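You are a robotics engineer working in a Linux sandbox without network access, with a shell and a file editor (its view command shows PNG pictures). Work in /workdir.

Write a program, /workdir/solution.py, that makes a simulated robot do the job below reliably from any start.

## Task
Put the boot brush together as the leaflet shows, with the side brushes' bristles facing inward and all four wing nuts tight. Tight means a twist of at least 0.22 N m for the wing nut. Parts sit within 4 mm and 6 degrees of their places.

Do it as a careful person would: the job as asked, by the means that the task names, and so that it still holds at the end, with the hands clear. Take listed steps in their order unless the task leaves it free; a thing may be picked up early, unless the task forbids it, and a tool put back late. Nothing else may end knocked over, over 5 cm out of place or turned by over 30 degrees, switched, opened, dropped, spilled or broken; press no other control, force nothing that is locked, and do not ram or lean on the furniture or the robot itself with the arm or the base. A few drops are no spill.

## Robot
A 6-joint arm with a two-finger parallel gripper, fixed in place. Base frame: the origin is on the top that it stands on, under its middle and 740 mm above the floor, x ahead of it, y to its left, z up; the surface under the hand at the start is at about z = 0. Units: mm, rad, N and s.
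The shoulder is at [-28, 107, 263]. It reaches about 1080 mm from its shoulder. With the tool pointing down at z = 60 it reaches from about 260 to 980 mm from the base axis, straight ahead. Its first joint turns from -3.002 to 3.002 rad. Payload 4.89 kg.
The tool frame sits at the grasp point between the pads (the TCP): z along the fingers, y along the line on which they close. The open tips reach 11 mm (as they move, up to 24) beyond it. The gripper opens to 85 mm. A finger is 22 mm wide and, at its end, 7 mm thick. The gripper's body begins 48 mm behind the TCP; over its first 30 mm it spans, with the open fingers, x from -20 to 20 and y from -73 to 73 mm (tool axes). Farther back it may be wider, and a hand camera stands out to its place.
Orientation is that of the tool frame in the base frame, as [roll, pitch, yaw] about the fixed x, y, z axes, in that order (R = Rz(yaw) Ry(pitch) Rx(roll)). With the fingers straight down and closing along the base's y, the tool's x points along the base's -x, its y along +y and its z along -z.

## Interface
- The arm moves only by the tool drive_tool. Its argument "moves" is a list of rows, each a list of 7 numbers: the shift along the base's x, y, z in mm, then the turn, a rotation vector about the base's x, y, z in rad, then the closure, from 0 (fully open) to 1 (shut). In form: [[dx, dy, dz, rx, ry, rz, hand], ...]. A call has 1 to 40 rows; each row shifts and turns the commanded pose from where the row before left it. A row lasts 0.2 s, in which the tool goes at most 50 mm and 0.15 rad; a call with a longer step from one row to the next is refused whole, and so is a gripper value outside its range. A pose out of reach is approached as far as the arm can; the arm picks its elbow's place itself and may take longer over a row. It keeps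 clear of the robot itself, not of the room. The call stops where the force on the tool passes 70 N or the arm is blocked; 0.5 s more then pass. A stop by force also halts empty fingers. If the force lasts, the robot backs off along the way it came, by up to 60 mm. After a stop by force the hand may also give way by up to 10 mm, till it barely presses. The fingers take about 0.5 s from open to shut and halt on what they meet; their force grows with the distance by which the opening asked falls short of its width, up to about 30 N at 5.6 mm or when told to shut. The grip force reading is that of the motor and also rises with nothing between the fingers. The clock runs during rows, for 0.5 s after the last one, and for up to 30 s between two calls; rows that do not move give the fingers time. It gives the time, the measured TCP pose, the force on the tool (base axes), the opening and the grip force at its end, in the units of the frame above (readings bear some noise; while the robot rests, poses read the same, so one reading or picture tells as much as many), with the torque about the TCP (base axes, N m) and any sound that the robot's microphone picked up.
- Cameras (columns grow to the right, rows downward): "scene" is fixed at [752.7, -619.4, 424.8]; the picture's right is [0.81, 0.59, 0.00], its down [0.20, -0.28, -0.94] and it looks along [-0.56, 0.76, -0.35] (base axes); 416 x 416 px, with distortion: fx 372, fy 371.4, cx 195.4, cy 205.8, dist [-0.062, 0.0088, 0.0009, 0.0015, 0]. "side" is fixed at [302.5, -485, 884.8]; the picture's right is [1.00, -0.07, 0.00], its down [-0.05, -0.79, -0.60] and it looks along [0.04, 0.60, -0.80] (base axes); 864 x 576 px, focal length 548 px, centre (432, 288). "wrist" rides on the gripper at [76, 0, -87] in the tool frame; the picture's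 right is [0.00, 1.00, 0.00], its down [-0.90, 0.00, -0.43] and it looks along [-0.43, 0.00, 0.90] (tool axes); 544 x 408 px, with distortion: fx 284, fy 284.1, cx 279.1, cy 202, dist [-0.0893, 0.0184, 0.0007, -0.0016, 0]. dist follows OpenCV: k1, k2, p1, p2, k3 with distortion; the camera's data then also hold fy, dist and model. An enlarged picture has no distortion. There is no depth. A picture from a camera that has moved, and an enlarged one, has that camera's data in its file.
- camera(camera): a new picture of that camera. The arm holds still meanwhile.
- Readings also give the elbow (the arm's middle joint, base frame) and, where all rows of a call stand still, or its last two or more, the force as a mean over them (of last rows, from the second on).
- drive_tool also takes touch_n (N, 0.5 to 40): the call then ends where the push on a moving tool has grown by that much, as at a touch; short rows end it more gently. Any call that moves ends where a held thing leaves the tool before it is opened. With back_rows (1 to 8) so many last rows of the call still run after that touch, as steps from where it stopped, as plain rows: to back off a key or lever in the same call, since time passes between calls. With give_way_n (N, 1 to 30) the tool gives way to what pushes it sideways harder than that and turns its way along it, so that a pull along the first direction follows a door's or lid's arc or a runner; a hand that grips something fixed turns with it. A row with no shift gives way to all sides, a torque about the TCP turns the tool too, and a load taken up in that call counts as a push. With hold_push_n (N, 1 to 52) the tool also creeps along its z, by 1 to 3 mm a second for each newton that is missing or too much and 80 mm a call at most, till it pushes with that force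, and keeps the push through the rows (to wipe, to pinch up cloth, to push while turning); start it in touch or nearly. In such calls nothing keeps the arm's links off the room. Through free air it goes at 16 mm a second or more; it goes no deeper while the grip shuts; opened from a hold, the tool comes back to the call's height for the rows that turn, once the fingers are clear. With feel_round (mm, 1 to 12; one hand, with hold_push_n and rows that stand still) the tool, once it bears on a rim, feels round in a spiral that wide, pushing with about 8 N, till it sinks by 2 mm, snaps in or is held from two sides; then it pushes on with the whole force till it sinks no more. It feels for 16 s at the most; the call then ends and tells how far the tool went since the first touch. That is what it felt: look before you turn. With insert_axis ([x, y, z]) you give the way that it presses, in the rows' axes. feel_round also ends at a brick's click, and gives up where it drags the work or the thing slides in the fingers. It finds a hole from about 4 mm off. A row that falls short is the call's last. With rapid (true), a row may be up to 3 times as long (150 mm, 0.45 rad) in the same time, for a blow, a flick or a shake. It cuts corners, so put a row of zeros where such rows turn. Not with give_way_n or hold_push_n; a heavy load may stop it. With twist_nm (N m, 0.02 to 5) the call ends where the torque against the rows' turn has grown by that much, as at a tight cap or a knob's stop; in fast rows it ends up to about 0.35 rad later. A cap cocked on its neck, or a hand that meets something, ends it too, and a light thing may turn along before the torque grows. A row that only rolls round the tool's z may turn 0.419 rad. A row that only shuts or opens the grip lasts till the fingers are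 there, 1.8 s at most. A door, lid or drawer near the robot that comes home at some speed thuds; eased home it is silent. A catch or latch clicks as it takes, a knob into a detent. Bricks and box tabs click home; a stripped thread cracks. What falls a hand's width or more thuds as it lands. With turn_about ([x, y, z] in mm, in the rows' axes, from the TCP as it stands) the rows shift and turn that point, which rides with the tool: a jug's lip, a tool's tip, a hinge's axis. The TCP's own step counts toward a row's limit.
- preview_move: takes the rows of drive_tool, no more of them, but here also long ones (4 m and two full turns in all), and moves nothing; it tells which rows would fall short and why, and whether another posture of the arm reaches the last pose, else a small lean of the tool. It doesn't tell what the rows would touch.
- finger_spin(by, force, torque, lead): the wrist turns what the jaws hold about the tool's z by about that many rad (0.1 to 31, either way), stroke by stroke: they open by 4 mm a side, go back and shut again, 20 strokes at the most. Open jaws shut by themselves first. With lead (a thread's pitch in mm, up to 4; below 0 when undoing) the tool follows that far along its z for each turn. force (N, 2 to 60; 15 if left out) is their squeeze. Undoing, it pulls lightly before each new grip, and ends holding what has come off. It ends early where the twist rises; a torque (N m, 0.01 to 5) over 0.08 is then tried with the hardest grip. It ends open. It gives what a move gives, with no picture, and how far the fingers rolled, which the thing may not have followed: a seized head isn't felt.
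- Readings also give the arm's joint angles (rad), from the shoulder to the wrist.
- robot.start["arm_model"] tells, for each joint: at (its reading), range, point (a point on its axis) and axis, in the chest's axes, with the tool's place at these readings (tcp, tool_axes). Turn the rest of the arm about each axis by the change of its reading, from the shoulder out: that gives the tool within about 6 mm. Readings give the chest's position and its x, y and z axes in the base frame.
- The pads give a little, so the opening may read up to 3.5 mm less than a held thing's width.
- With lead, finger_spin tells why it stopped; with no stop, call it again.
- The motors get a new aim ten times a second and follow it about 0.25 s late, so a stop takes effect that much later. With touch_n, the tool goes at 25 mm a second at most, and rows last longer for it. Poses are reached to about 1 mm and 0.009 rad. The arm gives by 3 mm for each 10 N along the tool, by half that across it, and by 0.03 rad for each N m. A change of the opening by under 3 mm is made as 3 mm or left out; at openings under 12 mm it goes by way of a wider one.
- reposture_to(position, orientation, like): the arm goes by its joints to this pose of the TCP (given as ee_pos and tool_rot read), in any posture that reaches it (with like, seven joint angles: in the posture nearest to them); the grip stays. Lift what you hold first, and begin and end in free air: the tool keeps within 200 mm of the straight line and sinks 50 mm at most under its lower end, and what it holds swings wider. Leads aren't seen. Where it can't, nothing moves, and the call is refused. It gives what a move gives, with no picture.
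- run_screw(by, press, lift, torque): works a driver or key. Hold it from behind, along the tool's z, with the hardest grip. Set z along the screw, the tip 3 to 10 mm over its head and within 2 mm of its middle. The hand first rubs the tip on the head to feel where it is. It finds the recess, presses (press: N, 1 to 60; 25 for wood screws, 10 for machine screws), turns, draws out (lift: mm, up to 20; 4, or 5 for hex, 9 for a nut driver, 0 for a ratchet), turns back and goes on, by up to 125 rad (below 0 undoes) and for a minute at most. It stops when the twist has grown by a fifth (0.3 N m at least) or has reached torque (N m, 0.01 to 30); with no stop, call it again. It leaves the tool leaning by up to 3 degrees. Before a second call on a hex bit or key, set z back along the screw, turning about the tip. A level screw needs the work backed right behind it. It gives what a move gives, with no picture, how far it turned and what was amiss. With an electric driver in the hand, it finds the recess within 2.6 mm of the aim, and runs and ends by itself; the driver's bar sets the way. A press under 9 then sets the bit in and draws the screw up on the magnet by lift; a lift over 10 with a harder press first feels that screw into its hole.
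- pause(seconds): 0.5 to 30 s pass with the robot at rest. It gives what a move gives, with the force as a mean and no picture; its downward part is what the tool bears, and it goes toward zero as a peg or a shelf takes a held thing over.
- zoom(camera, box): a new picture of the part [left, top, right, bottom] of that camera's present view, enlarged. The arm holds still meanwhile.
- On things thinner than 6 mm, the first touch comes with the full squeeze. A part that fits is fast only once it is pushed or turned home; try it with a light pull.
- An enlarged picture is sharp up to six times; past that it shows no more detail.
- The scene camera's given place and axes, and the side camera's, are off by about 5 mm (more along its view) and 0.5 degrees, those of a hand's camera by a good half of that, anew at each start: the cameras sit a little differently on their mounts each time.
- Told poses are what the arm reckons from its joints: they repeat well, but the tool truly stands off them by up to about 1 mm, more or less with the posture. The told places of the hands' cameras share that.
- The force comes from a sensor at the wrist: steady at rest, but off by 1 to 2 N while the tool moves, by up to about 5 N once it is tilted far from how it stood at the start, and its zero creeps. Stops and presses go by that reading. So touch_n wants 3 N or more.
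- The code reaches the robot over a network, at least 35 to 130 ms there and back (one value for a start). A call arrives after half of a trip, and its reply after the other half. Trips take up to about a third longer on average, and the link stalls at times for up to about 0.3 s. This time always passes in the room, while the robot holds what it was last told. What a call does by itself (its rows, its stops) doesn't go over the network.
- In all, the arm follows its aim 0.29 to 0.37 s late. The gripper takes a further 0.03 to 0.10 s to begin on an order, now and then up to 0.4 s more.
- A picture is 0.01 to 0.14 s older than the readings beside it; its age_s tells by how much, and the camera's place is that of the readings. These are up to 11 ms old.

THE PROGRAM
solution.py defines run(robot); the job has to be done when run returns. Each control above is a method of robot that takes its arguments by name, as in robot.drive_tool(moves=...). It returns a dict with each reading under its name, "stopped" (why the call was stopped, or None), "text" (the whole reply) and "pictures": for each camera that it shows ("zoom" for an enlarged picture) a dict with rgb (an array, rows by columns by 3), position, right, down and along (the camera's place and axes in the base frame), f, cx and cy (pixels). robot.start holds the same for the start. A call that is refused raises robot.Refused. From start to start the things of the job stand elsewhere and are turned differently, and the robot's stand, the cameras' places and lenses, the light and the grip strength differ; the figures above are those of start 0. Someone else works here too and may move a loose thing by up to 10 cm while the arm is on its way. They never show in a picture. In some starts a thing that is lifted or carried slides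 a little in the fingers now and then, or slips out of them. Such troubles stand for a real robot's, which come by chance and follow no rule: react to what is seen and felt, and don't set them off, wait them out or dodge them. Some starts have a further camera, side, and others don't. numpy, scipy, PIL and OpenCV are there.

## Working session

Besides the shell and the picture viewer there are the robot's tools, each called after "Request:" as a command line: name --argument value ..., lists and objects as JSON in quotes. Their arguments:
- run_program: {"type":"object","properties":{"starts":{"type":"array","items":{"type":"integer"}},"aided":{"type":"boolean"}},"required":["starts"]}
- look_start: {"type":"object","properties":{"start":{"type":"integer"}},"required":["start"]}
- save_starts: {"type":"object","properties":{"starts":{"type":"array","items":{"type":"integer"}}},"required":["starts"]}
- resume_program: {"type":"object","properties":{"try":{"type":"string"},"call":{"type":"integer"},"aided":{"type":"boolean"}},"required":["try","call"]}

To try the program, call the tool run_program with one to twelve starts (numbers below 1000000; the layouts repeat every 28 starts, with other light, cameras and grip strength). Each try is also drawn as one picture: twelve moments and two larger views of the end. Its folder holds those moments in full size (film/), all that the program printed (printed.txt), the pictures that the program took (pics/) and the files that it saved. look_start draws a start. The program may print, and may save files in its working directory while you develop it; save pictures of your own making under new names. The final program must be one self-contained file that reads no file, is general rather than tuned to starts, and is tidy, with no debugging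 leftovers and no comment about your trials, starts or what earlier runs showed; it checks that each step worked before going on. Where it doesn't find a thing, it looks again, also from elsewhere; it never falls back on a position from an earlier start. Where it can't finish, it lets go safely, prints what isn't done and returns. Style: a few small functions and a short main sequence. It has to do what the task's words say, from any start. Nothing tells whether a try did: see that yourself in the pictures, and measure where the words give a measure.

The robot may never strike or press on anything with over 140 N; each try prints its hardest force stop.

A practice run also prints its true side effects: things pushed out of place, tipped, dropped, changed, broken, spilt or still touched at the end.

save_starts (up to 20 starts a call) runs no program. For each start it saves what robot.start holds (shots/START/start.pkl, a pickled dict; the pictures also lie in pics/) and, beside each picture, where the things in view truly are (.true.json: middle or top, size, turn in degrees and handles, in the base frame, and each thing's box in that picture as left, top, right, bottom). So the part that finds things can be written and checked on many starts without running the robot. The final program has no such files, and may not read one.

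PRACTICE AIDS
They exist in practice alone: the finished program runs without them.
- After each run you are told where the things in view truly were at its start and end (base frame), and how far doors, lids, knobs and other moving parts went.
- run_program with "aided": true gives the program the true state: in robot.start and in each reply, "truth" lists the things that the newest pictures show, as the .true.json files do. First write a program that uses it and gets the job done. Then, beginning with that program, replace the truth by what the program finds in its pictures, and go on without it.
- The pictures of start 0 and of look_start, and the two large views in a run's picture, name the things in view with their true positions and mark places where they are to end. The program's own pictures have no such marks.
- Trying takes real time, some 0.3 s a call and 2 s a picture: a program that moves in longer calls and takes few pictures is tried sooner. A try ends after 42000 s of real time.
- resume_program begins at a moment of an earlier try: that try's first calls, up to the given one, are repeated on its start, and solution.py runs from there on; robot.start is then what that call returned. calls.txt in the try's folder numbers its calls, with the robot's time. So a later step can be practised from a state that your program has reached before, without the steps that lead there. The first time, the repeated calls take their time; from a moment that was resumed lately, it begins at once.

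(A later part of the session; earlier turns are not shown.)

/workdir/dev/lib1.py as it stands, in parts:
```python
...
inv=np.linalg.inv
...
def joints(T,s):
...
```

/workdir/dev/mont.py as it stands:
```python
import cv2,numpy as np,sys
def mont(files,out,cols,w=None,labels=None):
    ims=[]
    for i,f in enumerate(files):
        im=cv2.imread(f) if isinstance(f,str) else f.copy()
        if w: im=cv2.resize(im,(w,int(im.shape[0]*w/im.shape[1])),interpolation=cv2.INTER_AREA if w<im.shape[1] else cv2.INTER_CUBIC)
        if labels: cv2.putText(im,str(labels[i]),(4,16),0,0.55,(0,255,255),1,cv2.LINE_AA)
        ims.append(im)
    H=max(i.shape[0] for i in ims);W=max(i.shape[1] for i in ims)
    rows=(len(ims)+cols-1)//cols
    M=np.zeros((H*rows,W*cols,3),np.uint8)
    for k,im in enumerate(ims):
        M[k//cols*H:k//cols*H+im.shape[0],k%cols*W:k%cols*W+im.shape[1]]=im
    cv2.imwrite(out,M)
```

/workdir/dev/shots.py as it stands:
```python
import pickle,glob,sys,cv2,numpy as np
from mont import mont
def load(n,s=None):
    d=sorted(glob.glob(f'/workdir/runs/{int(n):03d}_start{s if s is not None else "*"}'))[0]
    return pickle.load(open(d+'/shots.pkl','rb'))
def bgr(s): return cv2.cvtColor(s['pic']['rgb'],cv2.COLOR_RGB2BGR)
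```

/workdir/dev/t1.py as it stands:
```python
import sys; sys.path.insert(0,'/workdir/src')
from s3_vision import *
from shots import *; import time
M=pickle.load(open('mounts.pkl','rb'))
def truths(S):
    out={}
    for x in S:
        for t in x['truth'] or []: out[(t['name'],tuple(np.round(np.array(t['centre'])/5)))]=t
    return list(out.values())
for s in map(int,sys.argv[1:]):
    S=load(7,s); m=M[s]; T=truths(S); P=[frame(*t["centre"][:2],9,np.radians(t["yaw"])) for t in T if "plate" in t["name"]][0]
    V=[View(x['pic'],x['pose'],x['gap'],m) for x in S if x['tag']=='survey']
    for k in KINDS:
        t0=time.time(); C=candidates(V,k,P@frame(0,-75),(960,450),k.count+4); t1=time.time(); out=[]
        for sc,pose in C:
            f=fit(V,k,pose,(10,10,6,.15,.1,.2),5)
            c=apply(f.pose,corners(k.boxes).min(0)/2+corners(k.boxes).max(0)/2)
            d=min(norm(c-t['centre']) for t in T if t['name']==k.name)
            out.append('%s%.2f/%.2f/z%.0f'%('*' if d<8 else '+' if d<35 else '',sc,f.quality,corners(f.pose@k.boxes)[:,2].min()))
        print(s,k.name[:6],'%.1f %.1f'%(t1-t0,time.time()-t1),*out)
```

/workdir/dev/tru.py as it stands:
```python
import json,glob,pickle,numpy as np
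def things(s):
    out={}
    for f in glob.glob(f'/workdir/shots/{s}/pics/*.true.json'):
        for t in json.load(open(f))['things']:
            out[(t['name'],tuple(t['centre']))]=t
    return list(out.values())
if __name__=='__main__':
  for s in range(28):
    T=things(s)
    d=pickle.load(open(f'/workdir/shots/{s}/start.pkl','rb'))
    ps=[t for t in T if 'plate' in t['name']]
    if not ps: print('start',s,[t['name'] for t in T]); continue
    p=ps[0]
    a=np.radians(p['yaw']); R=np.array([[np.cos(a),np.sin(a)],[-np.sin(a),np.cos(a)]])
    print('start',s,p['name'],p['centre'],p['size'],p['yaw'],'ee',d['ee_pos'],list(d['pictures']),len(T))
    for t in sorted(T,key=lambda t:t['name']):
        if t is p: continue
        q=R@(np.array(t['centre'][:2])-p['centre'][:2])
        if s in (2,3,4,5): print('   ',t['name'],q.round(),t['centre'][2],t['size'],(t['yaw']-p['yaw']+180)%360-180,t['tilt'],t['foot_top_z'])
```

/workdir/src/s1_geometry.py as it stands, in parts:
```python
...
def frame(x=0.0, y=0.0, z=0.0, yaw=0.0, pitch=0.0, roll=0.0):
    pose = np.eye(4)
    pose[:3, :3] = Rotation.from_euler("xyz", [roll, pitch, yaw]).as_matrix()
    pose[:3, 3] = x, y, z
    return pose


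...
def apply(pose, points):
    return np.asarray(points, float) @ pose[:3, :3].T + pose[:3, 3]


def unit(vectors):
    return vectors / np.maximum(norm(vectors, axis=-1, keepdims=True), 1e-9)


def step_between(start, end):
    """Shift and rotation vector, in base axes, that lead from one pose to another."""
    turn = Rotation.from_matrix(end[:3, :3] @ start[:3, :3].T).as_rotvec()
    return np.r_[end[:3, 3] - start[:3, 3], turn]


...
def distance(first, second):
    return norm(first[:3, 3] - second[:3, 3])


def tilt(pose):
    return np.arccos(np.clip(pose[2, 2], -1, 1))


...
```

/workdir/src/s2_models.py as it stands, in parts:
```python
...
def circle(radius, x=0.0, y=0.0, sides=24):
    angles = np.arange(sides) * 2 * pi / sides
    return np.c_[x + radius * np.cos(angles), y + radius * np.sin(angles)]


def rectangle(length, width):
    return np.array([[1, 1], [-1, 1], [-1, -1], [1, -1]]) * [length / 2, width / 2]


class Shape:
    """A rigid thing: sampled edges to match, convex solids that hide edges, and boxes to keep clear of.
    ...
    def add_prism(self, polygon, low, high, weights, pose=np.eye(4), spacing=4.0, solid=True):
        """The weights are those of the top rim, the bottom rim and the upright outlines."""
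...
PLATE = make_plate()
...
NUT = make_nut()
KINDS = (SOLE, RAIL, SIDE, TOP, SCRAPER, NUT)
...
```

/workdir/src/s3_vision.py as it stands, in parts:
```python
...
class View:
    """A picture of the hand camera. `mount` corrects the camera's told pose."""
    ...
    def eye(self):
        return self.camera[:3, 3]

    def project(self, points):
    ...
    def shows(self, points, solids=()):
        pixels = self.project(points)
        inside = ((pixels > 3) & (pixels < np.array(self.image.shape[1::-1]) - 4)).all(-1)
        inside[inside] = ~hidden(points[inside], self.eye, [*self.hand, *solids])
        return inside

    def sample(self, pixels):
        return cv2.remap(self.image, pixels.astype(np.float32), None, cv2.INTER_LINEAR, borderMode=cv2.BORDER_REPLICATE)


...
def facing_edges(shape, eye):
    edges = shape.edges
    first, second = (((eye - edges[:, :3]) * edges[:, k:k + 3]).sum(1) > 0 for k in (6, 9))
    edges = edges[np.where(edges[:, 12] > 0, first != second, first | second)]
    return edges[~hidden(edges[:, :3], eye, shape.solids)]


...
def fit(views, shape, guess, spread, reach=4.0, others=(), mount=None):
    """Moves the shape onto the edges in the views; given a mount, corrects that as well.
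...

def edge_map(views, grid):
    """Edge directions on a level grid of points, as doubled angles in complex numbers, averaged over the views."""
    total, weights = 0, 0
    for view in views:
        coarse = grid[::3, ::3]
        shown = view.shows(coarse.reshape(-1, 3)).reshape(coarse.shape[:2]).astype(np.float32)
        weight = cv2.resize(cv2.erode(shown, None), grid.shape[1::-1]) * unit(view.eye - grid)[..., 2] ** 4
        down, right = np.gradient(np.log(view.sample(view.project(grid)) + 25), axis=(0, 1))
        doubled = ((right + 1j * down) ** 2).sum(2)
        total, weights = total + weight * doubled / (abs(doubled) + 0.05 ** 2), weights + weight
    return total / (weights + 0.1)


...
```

```bash
cd /workdir/src && python3 - <<'E'
s=open('s3_vision.py').read()
i=s.index('def edge_map')
s=s[:i]+'''class EdgeMap:
    """What several views show of an area, seen from straight above at a range of heights."""

    CELL = 2.0

    def __init__(self, views, area, size):
        self.views, self.area, self.layers = views, area, {}
        self.x, self.y = np.meshgrid(*(np.arange(-length / 2, length / 2, self.CELL) for length in size))

    def layer(self, height):
        """Edge directions at this height, as doubled angles in complex numbers."""
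        if height not in self.layers:
            grid, total, weights = apply(self.area, np.dstack([self.x, self.y, 0 * self.x + height])), 0, 0
            for view in self.views:
                shown = view.shows(grid[::4, ::4].reshape(-1, 3)).reshape(grid[::4, ::4, 0].shape).astype(np.float32)
                weight = cv2.resize(cv2.erode(shown, None), self.x.shape[::-1]) * unit(view.eye - grid)[..., 2] ** 6
                down, right = np.gradient(np.log(view.sample(view.project(grid)) + 25), axis=(0, 1))
                doubled = ((right + 1j * down) ** 2).sum(2)
                total, weights = total + weight * doubled / (abs(doubled) + 0.05 ** 2), weights + weight
            self.layers[height] = total / (weights + 0.03)
        return self.layers[height]

    def candidates(self, shape, rest):
        """Poses, best first, at which both halves of the shape's upper outline find edges."""
        edges = facing_edges(shape, apply(inv(rest), [0, 0, 1e5]))
        points, tangents = apply(rest, edges[:, :3]), edges[:, 3:6] @ rest[:3, :3].T
        level = 3 * round(np.median(points[:, 2]) / 3)
        keep = (abs(points[:, 2] - level) < 10) & (abs(tangents[:, 2]) < 0.8)
        spots, normals = ((v[:, 0] + 1j * v[:, 1])[keep] for v in (points / self.CELL, 1j * unit(tangents[:, :2])))
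        upper = spots.real > 0 if shape is NUT else spots.imag > spots.imag.mean()
        layers = np.array([self.layer(level + rise) for rise in (-9, -6, -3, 0, 3)])
        field, half = np.take_along_axis(layers, abs(layers).argmax(0)[None], 0)[0], int(abs(spots).max()) + 2
        field = np.pad(np.dstack([field.real, field.imag]).astype(np.float32), ((half, half), (half, half), (0, 0)))
        field = cv2.GaussianBlur(field, (0, 0), 0.6)

        def score(yaw, chosen):
            turned, template = spots[chosen] * np.exp(1j * yaw) + half * (1 + 1j), np.zeros((2 * half + 1,) * 2, complex)
            np.add.at(template, (turned.imag.round().astype(int), turned.real.round().astype(int)),
                      (normals[chosen] * np.exp(1j * yaw)) ** 2 / len(turned))
            return cv2.matchTemplate(field, np.dstack([template.real, template.imag]).astype(np.float32), cv2.TM_CCORR)

        yaws = np.arange(0, 2 * pi if tilt(rest) else pi, min(0.15, 1.6 / half))
        scores = np.array([np.minimum(score(yaw, upper), score(yaw, ~upper)) for yaw in yaws])
        best, which = scores.max(0), scores.argmax(0)
        peaks = map(tuple, np.argwhere((best == cv2.dilate(best, np.ones((9, 9)))) & (best > 0.2)))
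        return [(best[at], self.area @ frame(self.x[at], self.y[at], 0, yaws[which[at]]) @ rest)
                for at in sorted(peaks, key=lambda at: -best[at])]
'''
open('s3_vision.py','w').write(s)
E
cd ../dev && python3 - <<'E'
s=open('t1.py').read()
s=s.replace("    for k in KINDS:","    E=EdgeMap(V,P@frame(0,-85),(960,470))\n    for k in KINDS:").replace("candidates(V,k,P@frame(0,-75),(960,450),k.count+4)","sorted([c for r in k.rests for c in E.candidates(k,r)],key=lambda c:-c[0])[:k.count+5]").replace(",5)\n",",7)\n")
open('t1.py','w').write(s)
E
python3 t1.py 1 6 16 19 24
```

```text
1 sole b 2.4 0.4 *0.82/0.72/z5 *0.80/0.77/z5 +0.59/0.55/z3 +0.57/0.54/z5 +0.57/0.55/z9 +0.56/0.58/z5 0.50/0.33/z-7 0.49/0.29/z-1
1 spacer 1.7 0.3 *0.80/0.85/z7 *0.79/0.86/z8 0.59/0.40/z1 0.55/0.38/z1 0.52/0.54/z11 0.51/0.37/z2 +0.49/0.51/z8
1 side b 1.7 0.3 *0.79/0.85/z8 *0.76/0.86/z8 0.53/0.35/z1 0.50/0.25/z5 0.50/0.46/z9 0.50/0.33/z1 0.50/0.36/z3
1 top ba 1.4 0.3 *0.67/0.76/z8 *0.65/0.78/z8 0.56/0.39/z-0 0.53/0.49/z13 0.50/0.44/z13 0.49/0.48/z6 0.47/0.42/z-1
1 mud sc 1.6 0.3 *0.82/0.90/z8 0.49/0.38/z12 0.49/0.25/z4 0.49/0.25/z5 0.48/0.31/z8 0.48/0.31/z13
1 wing n 2.0 0.4 *0.59/0.59/z8 *0.57/0.61/z7 *0.55/0.63/z10 *0.47/0.65/z-1 0.43/0.32/z8 0.43/0.22/z4 0.42/0.27/z8 0.41/0.23/z10 0.39/0.19/z8
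6 sole b 2.3 0.4 *0.80/0.78/z7 *0.80/0.83/z6 +0.59/0.59/z5 +0.59/0.47/z7 +0.56/0.60/z5 +0.56/0.57/z5 0.49/0.33/z-11 0.46/0.45/z3
6 spacer 1.7 0.3 *0.81/0.92/z8 *0.80/0.87/z8 0.57/0.39/z3 0.53/0.55/z9 0.52/0.40/z1 0.51/0.56/z5 0.51/0.58/z9
6 side b 1.7 0.3 +0.84/0.90/z9 0.53/0.52/z9 0.53/0.36/z2 0.52/0.32/z9 0.52/0.50/z5 0.51/0.47/z7 0.51/0.50/z6
6 top ba 1.4 0.3 *0.75/0.80/z8 *0.68/0.84/z9 0.56/0.51/z2 0.52/0.26/z9 0.51/0.46/z1 +0.51/0.43/z12 0.50/0.51/z4
6 mud sc 1.5 0.3 *0.78/0.86/z8 0.50/0.39/z10 0.49/0.42/z7 0.47/0.35/z-1 0.47/0.34/z2 0.46/0.33/z-2
6 wing n 2.0 0.4 0.58/0.38/z10 *0.53/0.69/z8 *0.52/0.76/z10 *0.45/0.63/z8 0.45/0.29/z8 *0.45/0.72/z11 0.44/0.29/z11 0.43/0.22/z3 0.43/0.18/z9
16 sole b 2.3 0.3 *0.83/0.77/z7 *0.82/0.79/z5 *0.82/0.81/z7 +0.58/0.60/z6 +0.58/0.53/z7 +0.58/0.56/z3 +0.57/0.54/z11 +0.56/0.49/z4
16 spacer 1.7 0.3 *0.81/0.85/z9 *0.80/0.87/z8 0.57/0.32/z9 0.55/0.34/z3 0.55/0.37/z1 0.51/0.42/z7 0.47/0.51/z9
16 side b 1.7 0.3 +0.85/0.88/z9 +0.81/0.85/z8 0.54/0.43/z9 +0.53/0.49/z8 0.52/0.33/z0 0.52/0.34/z2 0.50/0.48/z9
16 top ba 1.3 0.3 *0.75/0.80/z8 *0.69/0.79/z8 0.54/0.45/z5 0.54/0.47/z3 +0.52/0.45/z11 0.51/0.46/z3 0.50/0.53/z4
16 mud sc 1.5 0.3 0.50/0.37/z10 0.48/0.42/z10 0.48/0.40/z-1 0.48/0.39/z-7 0.48/0.25/z4 0.47/0.42/z10
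16 wing n 1.9 0.4 *0.58/0.59/z8 *0.58/0.59/z9 *0.49/0.65/z8 0.44/0.28/z10 *0.42/0.66/z1 0.42/0.23/z10 0.41/0.20/z9 0.41/0.20/z8 0.40/0.19/z6
19 sole b 2.3 0.3 *0.82/0.79/z6 *0.81/0.81/z6 *0.79/0.76/z6 +0.60/0.48/z3 +0.59/0.50/z4 +0.59/0.58/z8 +0.57/0.44/z4 +0.56/0.61/z6
19 spacer 1.7 0.3 *0.83/0.91/z8 *0.80/0.89/z8 0.57/0.39/z2 0.53/0.37/z2 0.52/0.57/z10 +0.50/0.52/z8 0.50/0.59/z9
19 side b 1.6 0.3 *0.84/0.94/z8 +0.83/0.90/z8 +0.54/0.52/z8 +0.52/0.52/z8 0.51/0.35/z2 0.50/0.50/z6 0.50/0.43/z8
19 top ba 1.3 0.3 *0.68/0.83/z8 *0.56/0.77/z8 0.53/0.50/z13 +0.52/0.43/z10 0.52/0.47/z-1 0.51/0.50/z3 0.49/0.52/z1
19 mud sc 1.5 0.3 0.50/0.48/z-7 0.48/0.22/z-11 0.48/0.41/z6 0.48/0.42/z9 0.47/0.35/z6 0.47/0.27/z5
19 wing n 1.9 0.4 *0.61/0.67/z8 *0.57/0.67/z8 *0.55/0.63/z7 *0.54/0.63/z8 0.41/0.27/z10 0.41/0.26/z11 0.40/0.18/z9 0.40/0.27/z10 0.39/0.26/z10
24 sole b 2.1 0.3 *0.83/0.76/z7 *0.81/0.80/z7 +0.57/0.52/z10 +0.55/0.49/z6 +0.55/0.49/z5 +0.54/0.54/z6 0.52/0.39/z8 0.49/0.29/z9
24 spacer 1.6 0.3 *0.82/0.88/z9 *0.80/0.86/z9 0.53/0.42/z4 +0.50/0.53/z9 0.50/0.44/z7 0.49/0.53/z4 0.48/0.39/z1
24 side b 1.6 0.3 *0.83/0.91/z9 *0.74/0.90/z9 0.53/0.37/z2 +0.52/0.54/z9 0.51/0.40/z2 0.50/0.41/z5 0.50/0.41/z8
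24 top ba 1.2 0.3 *0.69/0.81/z9 0.55/0.47/z7 0.53/0.50/z1 *0.52/0.81/z8 0.52/0.49/z1 0.48/0.40/z2 0.48/0.36/z4
24 mud sc 1.4 0.3 *0.83/0.88/z9 0.52/0.44/z13 0.51/0.44/z15 0.49/0.46/z11 0.48/0.45/z11 0.45/0.44/z-10
24 wing n 1.9 0.4 *0.60/0.66/z8 +0.57/0.54/z7 *0.54/0.69/z10 +0.45/0.39/z10 *0.45/0.75/z12 0.43/0.31/z9 0.41/0.24/z14 0.41/0.25/z5 0.40/0.29/z11
```

```bash
cd /workdir/dev && cat > t2.py <<'E'
import sys; sys.path.insert(0,'/workdir/src')
from s3_vision import *
from shots import *; import time
M=pickle.load(open('mounts.pkl','rb'))
def truths(S):
    out={}
    for x in S:
        for t in x['truth'] or []: out[(t['name'],tuple(np.round(np.array(t['centre'])/5)))]=t
    return list(out.values())
ims=[]
for s in (6,16,19,24):
    S=load(7,s); m=M[s]; T=truths(S); P=[frame(*t["centre"][:2],9,np.radians(t["yaw"])) for t in T if "plate" in t["name"]][0]
    V=[View(x['pic'],x['pose'],x['gap'],m) for x in S if x['tag']=='survey']
    E=EdgeMap(V,P@frame(0,-85),(960,470))
    ims+=[bgr(S[5]),cv2.cvtColor(np.uint8(abs(E.layer(30))[::-1]*255),8)]
    print(s,[(t['name'][:5],apply(inv(P),t['centre']).round().tolist(),round(t['yaw']-np.degrees(np.arctan2(P[1,0],P[0,0]))),t['tilt']) for t in T if t['name'][:3] in('mud','sol','sid')])
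mont(ims,'m.png',4,w=440)
E
python3 t2.py
```

```text
6 [('mud s', [323.0, -156.0, 20.0], 178, 0), ('sole ', [-0.0, -148.0, 19.0], 0, 0), ('sole ', [-245.0, -162.0, 19.0], 0, 0), ('sole ', [241.0, -243.0, 15.0], 23, 5), ('side ', [-270.0, 30.0, 23.0], 0, 0), ('side ', [258.0, 125.0, 22.0], 174, 7)]
16 [('mud s', [265.0, -313.0, 11.0], 142, 0), ('sole ', [0.0, -148.0, 19.0], 0, 0), ('sole ', [-245.0, -163.0, 19.0], 0, 0), ('sole ', [245.0, -163.0, 19.0], 0, 0), ('side ', [-270.0, 30.0, 23.0], 0, 0), ('side ', [270.0, -49.0, 23.0], -19, 0)]
19 [('mud s', [275.0, -326.0, 11.0], -10, 0), ('sole ', [0.0, -148.0, 19.0], 0, 0), ('sole ', [-245.0, -163.0, 19.0], 0, 0), ('sole ', [281.0, -144.0, 19.0], 171, 0), ('side ', [-270.0, 30.0, 23.0], 0, 0), ('side ', [270.0, 30.0, 23.0], 180, 0)]
24 [('mud s', [269.0, -90.0, 20.0], 0, 0), ('sole ', [0.0, -147.0, 19.0], 0, 0), ('sole ', [-245.0, -162.0, 19.0], 0, 0), ('sole ', [286.0, -212.0, 17.0], 46, 5), ('side ', [-261.0, 73.0, 23.0], 186, 0), ('side ', [270.0, 30.0, 23.0], 180, 0)]
```

View /workdir/dev/m.png

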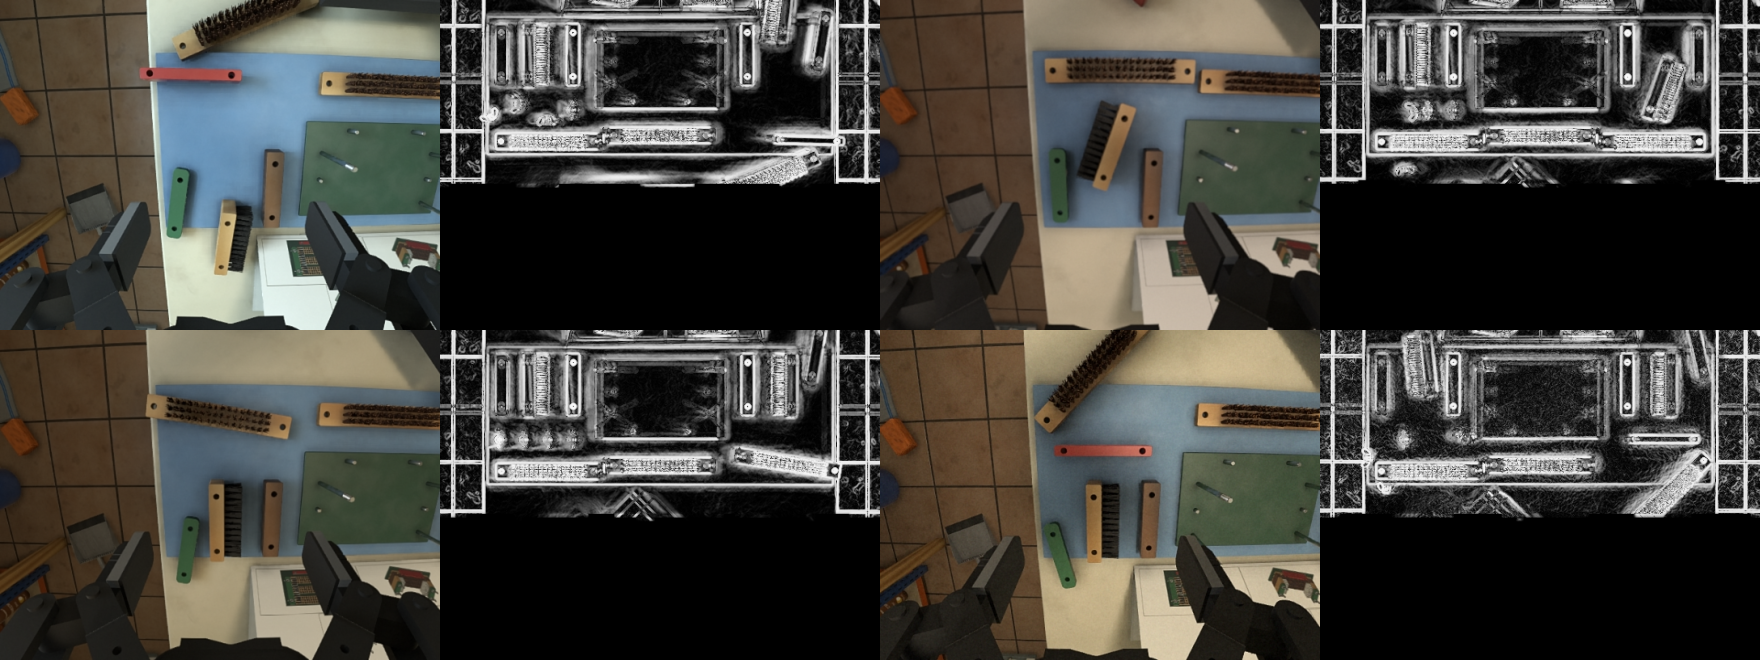

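```bash
cd /workdir/dev && cat > t3.py <<'E'
import sys; sys.path.insert(0,'/workdir/src')
from s3_vision import *
from tru import things
im=np.full((900,1000,3),255,np.uint8); col=dict(sol=(0,140,255),spa=(0,0,90),sid=(0,0,0),top=(0,160,0),mud=(0,0,255),win=(255,0,0),boo=(180,180,180))
for s in range(28):
    T=things(s); p=[t for t in T if 'plate' in t['name']]
    if not p: print(s,'noplate',len(T)); continue
    p=p[0]; P=frame(*p['centre'][:2],9,np.radians(p['yaw']))
    print(s,len(T),[t['name'] for t in T if t['name'][:3] not in col],end='; ')
    for t in T:
        r=apply(inv(P)@frame(*t['centre'],np.radians(t['yaw'])),np.c_[rectangle(*t['size'][:2]),np.zeros(4)])
        cv2.polylines(im,[np.int32(r[:,:2]*[1,-1]+[500,420])],True,col.get(t['name'][:3],(255,0,255)),1,cv2.LINE_AA)
    r=apply(inv(P),[[-120,-210,0],[152,-210,0],[152,135,0],[-120,135,0]]); cv2.polylines(im,[np.int32(r[:,:2]*[1,-1]+[500,420])],True,(200,150,150),1)
cv2.imwrite('m.png',im)
E
python3 t3.py
```

```text
0 16 []; 1 16 []; 2 noplate 14
3 16 []; 4 16 []; 5 noplate 14
6 16 []; 7 16 []; 8 noplate 14
9 16 ['blue work board']; 10 noplate 16
11 noplate 14
12 noplate 14
13 noplate 14
14 noplate 14
15 16 []; 16 16 ['blue work board']; 17 16 []; 18 16 []; 19 16 []; 20 16 []; 21 16 []; 22 16 []; 23 16 []; 24 16 []; 25 16 ['blue work board']; 26 16 []; 27 16 []; 
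```

View /workdir/dev/m.png

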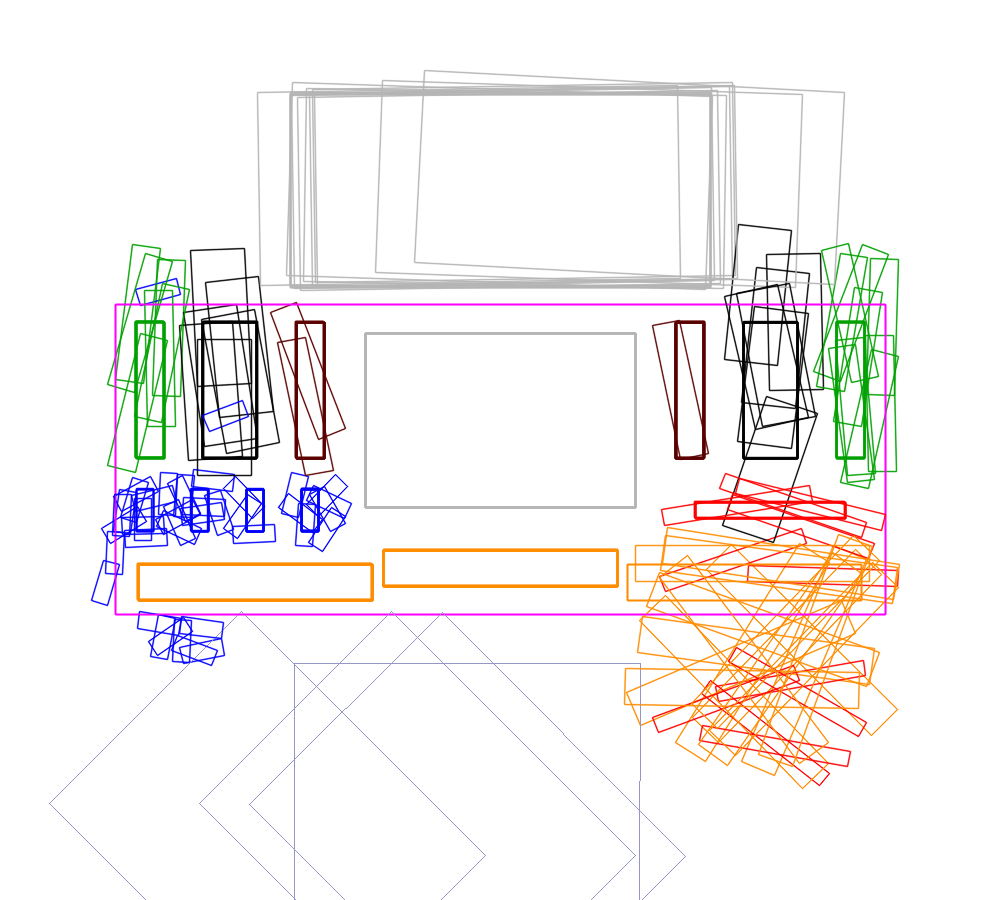

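```bash
cd /workdir/src && python3 - <<'E'
s=open('s3_vision.py').read()
s=s.replace("level = 3 * round(np.median(points[:, 2]) / 3)","level = 3 * np.bincount((points[:, 2] / 3 + 0.5).astype(int)).argmax()")
open('s3_vision.py','w').write(s)
E
cd ../dev && cat > dv.py <<'E'
import sys; sys.path.insert(0,'/workdir/src')
from s3_vision import *
from shots import *; import time
def truths(S):
    out={}
    for x in S:
        for t in x['truth'] or []: out[(t['name'],tuple(np.round(np.array(t['centre'])/5)))]=t
    return list(out.values())
def draw(view,items,z=1,col=(0,255,255)):
    im=cv2.resize(cv2.cvtColor(view.picture['rgb'],cv2.COLOR_RGB2BGR),None,fx=z,fy=z,interpolation=cv2.INTER_CUBIC)
    for shape,T in items:
        p=apply(T,facing_edges(shape,apply(inv(T),view.eye))[:,:3]); p=p[view.shows(p)]
        for u,v in (view.project(p)+.5)*z-.5: cv2.circle(im,(int(round(u*8)),int(round(v*8))),4,col,-1,cv2.LINE_AA,3)
    return im
E
cat > t4.py <<'E'
from dv import *
M=pickle.load(open('mounts.pkl','rb')); ims=[]
L=Shape('leaflet',[]).add_prism(np.array([(-96.5,0),(96.5,0),(0,265)]),-210,210,(1,1,1),frame(yaw=pi/2,roll=pi/2),spacing=8)
for s in (1,6,16,19,24):
    S=load(7,s); m=M[s]; T=truths(S); P,Lf=[[frame(*t["centre"][:2],z,np.radians(t["yaw"])) for t in T if n in t["name"]][0] for n,z in(('plate',9),('leaflet',0))]
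    v=View(S[0]['pic'],S[0]['pose'],85,np.eye(4)); t0=time.time()
    C=EdgeMap([v],frame(400,80,12),(600,900)).candidates(PLATE,np.eye(4))[:4]
    print(s,round(time.time()-t0,1),[(round(float(sc),2),[round(fit([v],PLATE,c@frame(z=-3,yaw=y),(10,10,3,.01,.01,.1),8).quality,2) for y in(0,pi)],int(distance(c,P))) for sc,c in C])
    V=[View(x['pic'],x['pose'],x['gap'],m) for x in S if x['tag'] in('over','survey','cal')]
    f=fit(V,L,Lf,(20,10,1,.003,.003,.1),6); print('  leaflet',round(f.quality,2),step_between(Lf,f.pose).round(2))
    if s in (1,6): ims+=[draw(V[k],[(L,Lf)]) for k in(2,3,7)]
mont(ims,'m.png',3)
E
python3 t4.py
```

```text
1 3.8 [(0.76, [np.float64(0.35), np.float64(0.79)], 5), (0.51, [np.float64(0.27), np.float64(0.27)], 41), (0.48, [np.float64(0.31), np.float64(0.26)], 37), (0.44, [np.float64(0.26), np.float64(0.28)], 68)]
  leaflet 0.56 [ 2.16  1.42  2.03 -0.    0.    0.  ]
6 3.8 [(0.76, [np.float64(0.35), np.float64(0.85)], 6), (0.52, [np.float64(0.27), np.float64(0.33)], 30), (0.51, [np.float64(0.3), np.float64(0.32)], 42), (0.5, [np.float64(0.3), np.float64(0.32)], 224)]
  leaflet 0.57 [ 1.6   0.39  0.81  0.    0.   -0.  ]
16 3.8 [(0.73, [np.float64(0.36), np.float64(0.78)], 3), (0.52, [np.float64(0.27), np.float64(0.3)], 300), (0.49, [np.float64(0.25), np.float64(0.26)], 39), (0.49, [np.float64(0.25), np.float64(0.26)], 40)]
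  leaflet 0.54 [ 0.84  0.28  2.19 -0.    0.    0.  ]
19 3.6 [(0.77, [np.float64(0.37), np.float64(0.8)], 4), (0.52, [np.float64(0.27), np.float64(0.26)], 26), (0.51, [np.float64(0.26), np.float64(0.25)], 41), (0.5, [np.float64(0.36), np.float64(0.37)], 294)]
  leaflet 0.59 [ 1.78  0.84  1.89 -0.    0.   -0.01]
24 3.6 [(0.77, [np.float64(0.37), np.float64(0.86)], 6), (0.51, [np.float64(0.3), np.float64(0.28)], 42), (0.41, [np.float64(0.27), np.float64(0.29)], 155), (0.37, [np.float64(0.26), np.float64(0.29)], 80)]
  leaflet 0.57 [ 1.53  0.68  1.28 -0.    0.   -0.  ]
```

View /workdir/dev/m.png

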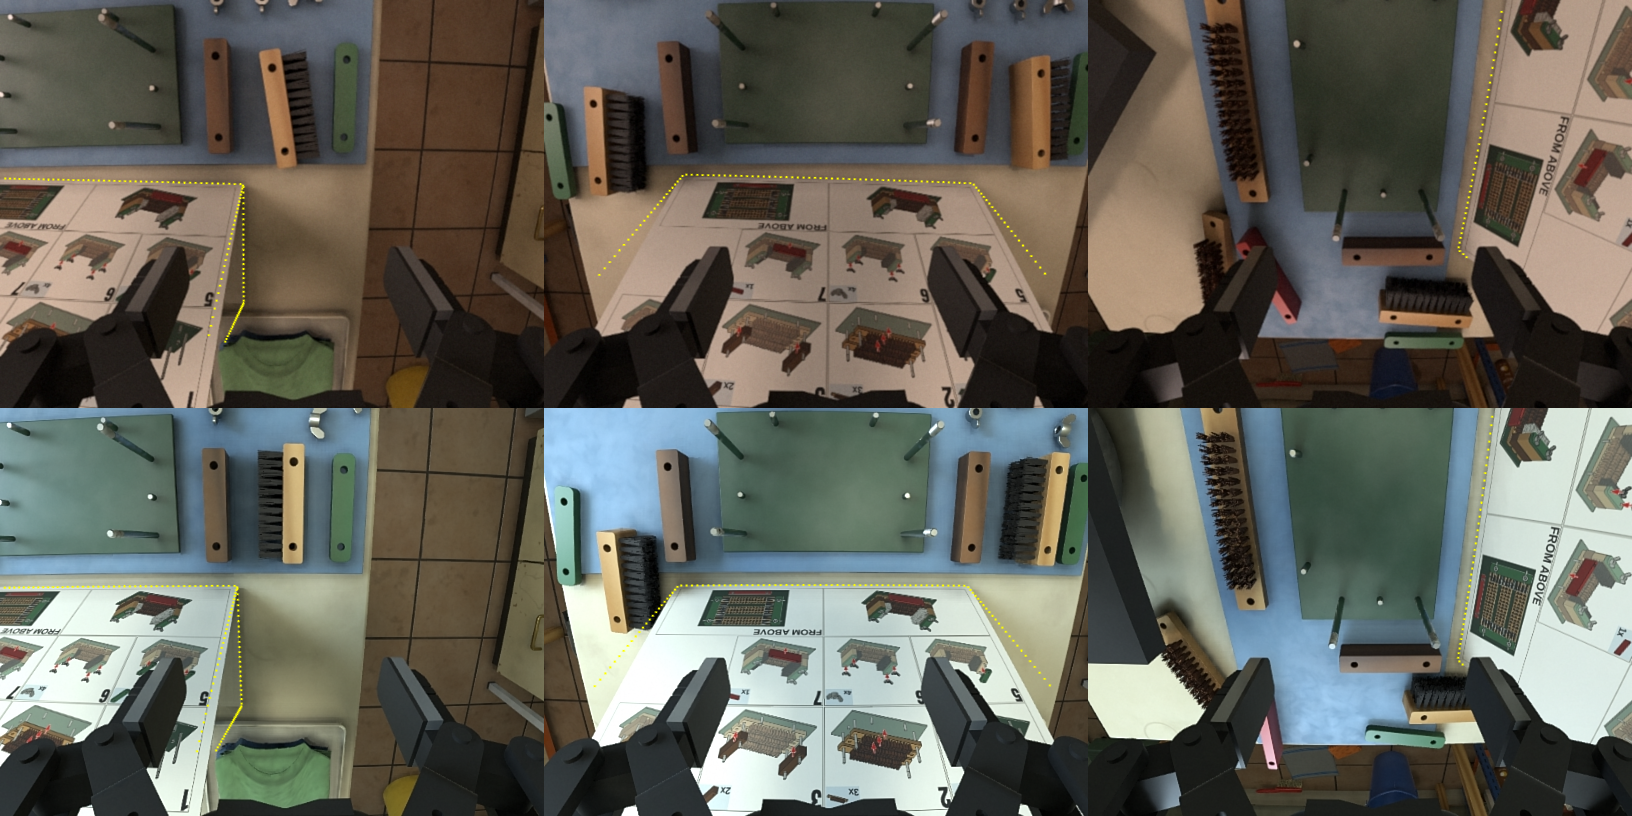

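```bash
cd /workdir/dev && cat > t4.py <<'E'
from dv import *
M=pickle.load(open('mounts.pkl','rb')); ims=[]; D=[]
for s in (1,6,16,19,24):
    S=load(7,s); m=M[s]; T=truths(S); P,Lf=[[frame(*t["centre"][:2],z,np.radians(t["yaw"])) for t in T if n in t["name"]][0] for n,z in(('plate',9),('leaflet',0))]
    V=[View(x['pic'],x['pose'],x['gap'],m) for x in S if x['tag'] in('over','survey','cal')]; D.append((V,Lf))
for a in (15,25,35,45,55,65,75):
    L=Shape('leaflet',[]).add_prism(np.array([(-96,0),(96,0),(a,265)]),-210,210,(1,1,1),frame(yaw=pi/2,roll=pi/2),spacing=8)
    print(a,[round(float(fit(V,L,Lf,(5,5,1,.001,.001,.03),3).quality),2) for V,Lf in D])
E
python3 t4.py
```

```text
15 [0.58, 0.58, 0.55, 0.6, 0.58]
25 [0.59, 0.6, 0.55, 0.62, 0.6]
35 [0.62, 0.64, 0.57, 0.65, 0.64]
45 [0.65, 0.67, 0.64, 0.7, 0.69]
55 [0.66, 0.69, 0.71, 0.74, 0.73]
65 [0.65, 0.63, 0.65, 0.69, 0.63]
75 [0.62, 0.6, 0.62, 0.66, 0.6]
```

```bash
cd /workdir/dev && python3 - <<'E'
from lib1 import *
for s in (0,2,5,9,13,16,22,27):
    d=pickle.load(open(f'/workdir/shots/{s}/start.pkl','rb'))
    r,p,y=d['tool_rot']; T=frame(*d['ee_pos'],y,p,r)
    print(s,d['chest position'],d['ee_pos'],d['tool_rot'],np.abs(joints(T,1)-d['joint angles']).max().round(3))
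print(d.keys()); print(d['arm_model'])
E
grep -v '^$' /workdir/runs/006_start0/printed.txt | head -c 2500; cat reach.py | head -30
```

```text
0 [0.1, 0.0, 262.8] [426.0, 474.3, 289.4] [-3.142, 0.0, 3.14] 0.001
2 [-0.1, -0.2, 262.9] [573.3, -71.7, 351.7] [-3.141, 0.0, -3.141] 0.001
5 [-0.0, -0.0, 263.0] [329.2, -529.1, 346.6] [-3.142, 0.0, -3.142] 0.001
9 [-0.1, 0.1, 262.9] [446.1, -89.8, 270.3] [3.142, 0.002, 3.142] 0.002
13 [0.0, 0.2, 262.8] [310.9, -467.7, 327.8] [3.14, 0.0, 3.142] 0.001
16 [0.0, 0.0, 262.9] [566.9, -19.3, 254.0] [3.141, 0.0, -3.142] 0.001
22 [0.2, -0.0, 262.9] [410.8, 444.8, 326.8] [3.142, 0.0, -3.141] 0.001
27 [0.3, 0.0, 262.9] [281.2, 497.2, 254.2] [3.14, 0.0, -3.141] 0.002
dict_keys(['stopped', 'text', 'clock', 'ee_pos', 'tool_rot', 'wrist_force', 'wrist_torque', 'finger_gap', 'grip_force', 'joint angles', 'elbow', 'chest position', 'chest axes', 'pictures', 'arm_model'])
{'at': [0.90286, 0.19216, 0.0, 1.86698, 2.05931, 1.56957, 0.90251], 'range': [[-2.96706, 2.96706], [-1.65806, 1.95477], [0.0, 0.0], [0.03491, 2.86234], [-1.15192, 4.76475], [-2.96706, 2.96706], [-3.05433, 3.05433]], 'point': [[60.0, 0.0, 0.0], [-48.4, 85.5, 0.0], [-48.4, 85.5, 0.0], [104.8, 68.1, 417.2], [319.2, 339.9, 233.3], [219.4, 418.5, 233.3], [281.3, 497.1, 133.3]], 'axis': [[0.0, 0.0, 1.0], [-0.7851, 0.6193, 0.0], [0.0, 0.0, 0.0], [-0.7851, 0.6193, 0.0], [0.7851, -0.6193, 0.0], [-0.6193, -0.7851, -0.0002], [-0.0008, 0.0009, -1.0]], 'slides': [False, False, False, False, False, False, False], 'tcp': [281.2, 497.3, -8.7], 'tool_axes': [[-1.0, -0.0005, 0.0008], [-0.0005, 1.0, 0.0009], [-0.0008, 0.0009, -1.0]]}
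[-0.407, -0.337, 0.0, 2.361, 2.025, 1.567, -0.405] [-0.407 -0.337  0.     2.362  2.023  1.567 -0.406]
[0.3, 0, 0] [ 0.2 -0.2  0.1] 4.1 [-3.141, 0.0, 3.14]
[0.3, 0, 0] [0. 0. 0.] 5.0 [-3.141, 0.0, 3.14]
[0.3, 0, 0] [ 0.9  0.7 -0.1] 6.0 [-3.141, 0.0, 3.14]
[0.3, 0, 0] [ 0.7 -0.7 -0.1] 7.0 [-3.141, 0.0, 3.14]
[-0.3, 0, 0] [0. 0. 0.] 7.9 [-3.141, 0.0, 3.14]
[-0.3, 0, 0] [-1.2  0.2  0.1] 8.9 [-3.141, 0.0, 3.14]
[-0.3, 0, 0] [0.1 0.  0. ] 9.8 [-3.141, 0.0, 3.14]
[0, 0, 0] [0. 0. 0.] 10.8 [-3.141, 0.0, 3.14]
[0, 0, 0] [0. 0. 0.] 11.8 [-3.141, 0.0, 3.14]
[0, 1, 0] [-0.7  0.7 -0.1] 12.7 [-3.141, 0.0, 3.14]
[0, -1, 0] [ 0.8 -0.8  0.1] 13.7 [-3.141, 0.0, 3.14]
[0, 0, 0.5] [ 0.   0.  -0.1] 14.6 [-3.141, 0.0, 3.14]
[0, 0, -0.5] [0.  0.  0.1] 15.6 [-3.141, 0.0, 3.14]
0.002 [ 0.   0.  -0.1] [0. 0. 0.]
0.002 [0. 0. 0.] [ 0.     -0.      0.0082]
0.002 [0. 0. 0.] [0. 0. 0.]
-0.002 [0. 0. 0.] [0. 0. 0.]
-0.002 [0. 0. 0.] [0. 0. 0.]
-0.002 [0.  0.1 0. ] [ 0.0012  0.     -0.0082]
0.005 [ 0.1 -0.1  0. ] [-0.0012 -0.      0.0082]
[-0.405, 0.204, 0.0, 1.955, -0.983, -1.573, 2.731] [-0.405  0.203  0.     1.955 -0.983 -1.572  2.732] 63.0
0 85.1 0.1 100.8
0.2 68.3 0.1 102.2
0.4 51.2 0.0 103.6
0.5 42.3 0.1 105.0
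0.6 34.4 0.0 106.3
0.7 25.2 0.0 107.5
0.8 17.1 0.0 108.8
0.9 8.7 0.0 110.2
1 0.0 24.3 111.6
from lib0 import *
import re,collections
D=pickle.load(open('../runs/006_start0/reach.pkl','rb'))
print(collections.Counter(re.sub(r'[-\d.]+','#',d['t'])[:110] for d in D).most_common())
out=[]
for d in D:
    m=re.search(r"row 3: the arm would meet the robot's body; short by ([\d.]+) mm and ([\d.]+)",d['t'])
    if m and 'row 2' not in d['t'] and 'row 1' not in d['t']:
        u=(d['o']-d['p']);u/=np.linalg.norm(u); b=d['p']+u*float(m[1]); out.append((d['s'],d['hand'],b,d['R'],1))
    elif 'every row' in d['t']: out.append((d['s'],d['hand'],d['p'],d['R'],0))
pickle.dump(out,open('bound.pkl','wb'))
for s in (1,-1):
  L=[o for o in out if o[0]==s and o[4] and abs(o[3][2,2]+1)<1e-6]
  L.sort(key=lambda o:o[2][2])
  for _,hand,b,R,_ in L[::2]:
    q=ik(b,R,s)
    print(s,hand,b.round(),'rho',round(np.hypot(b[0]-60,b[1])),q[[0,1,3,4,6]].round(2))
```

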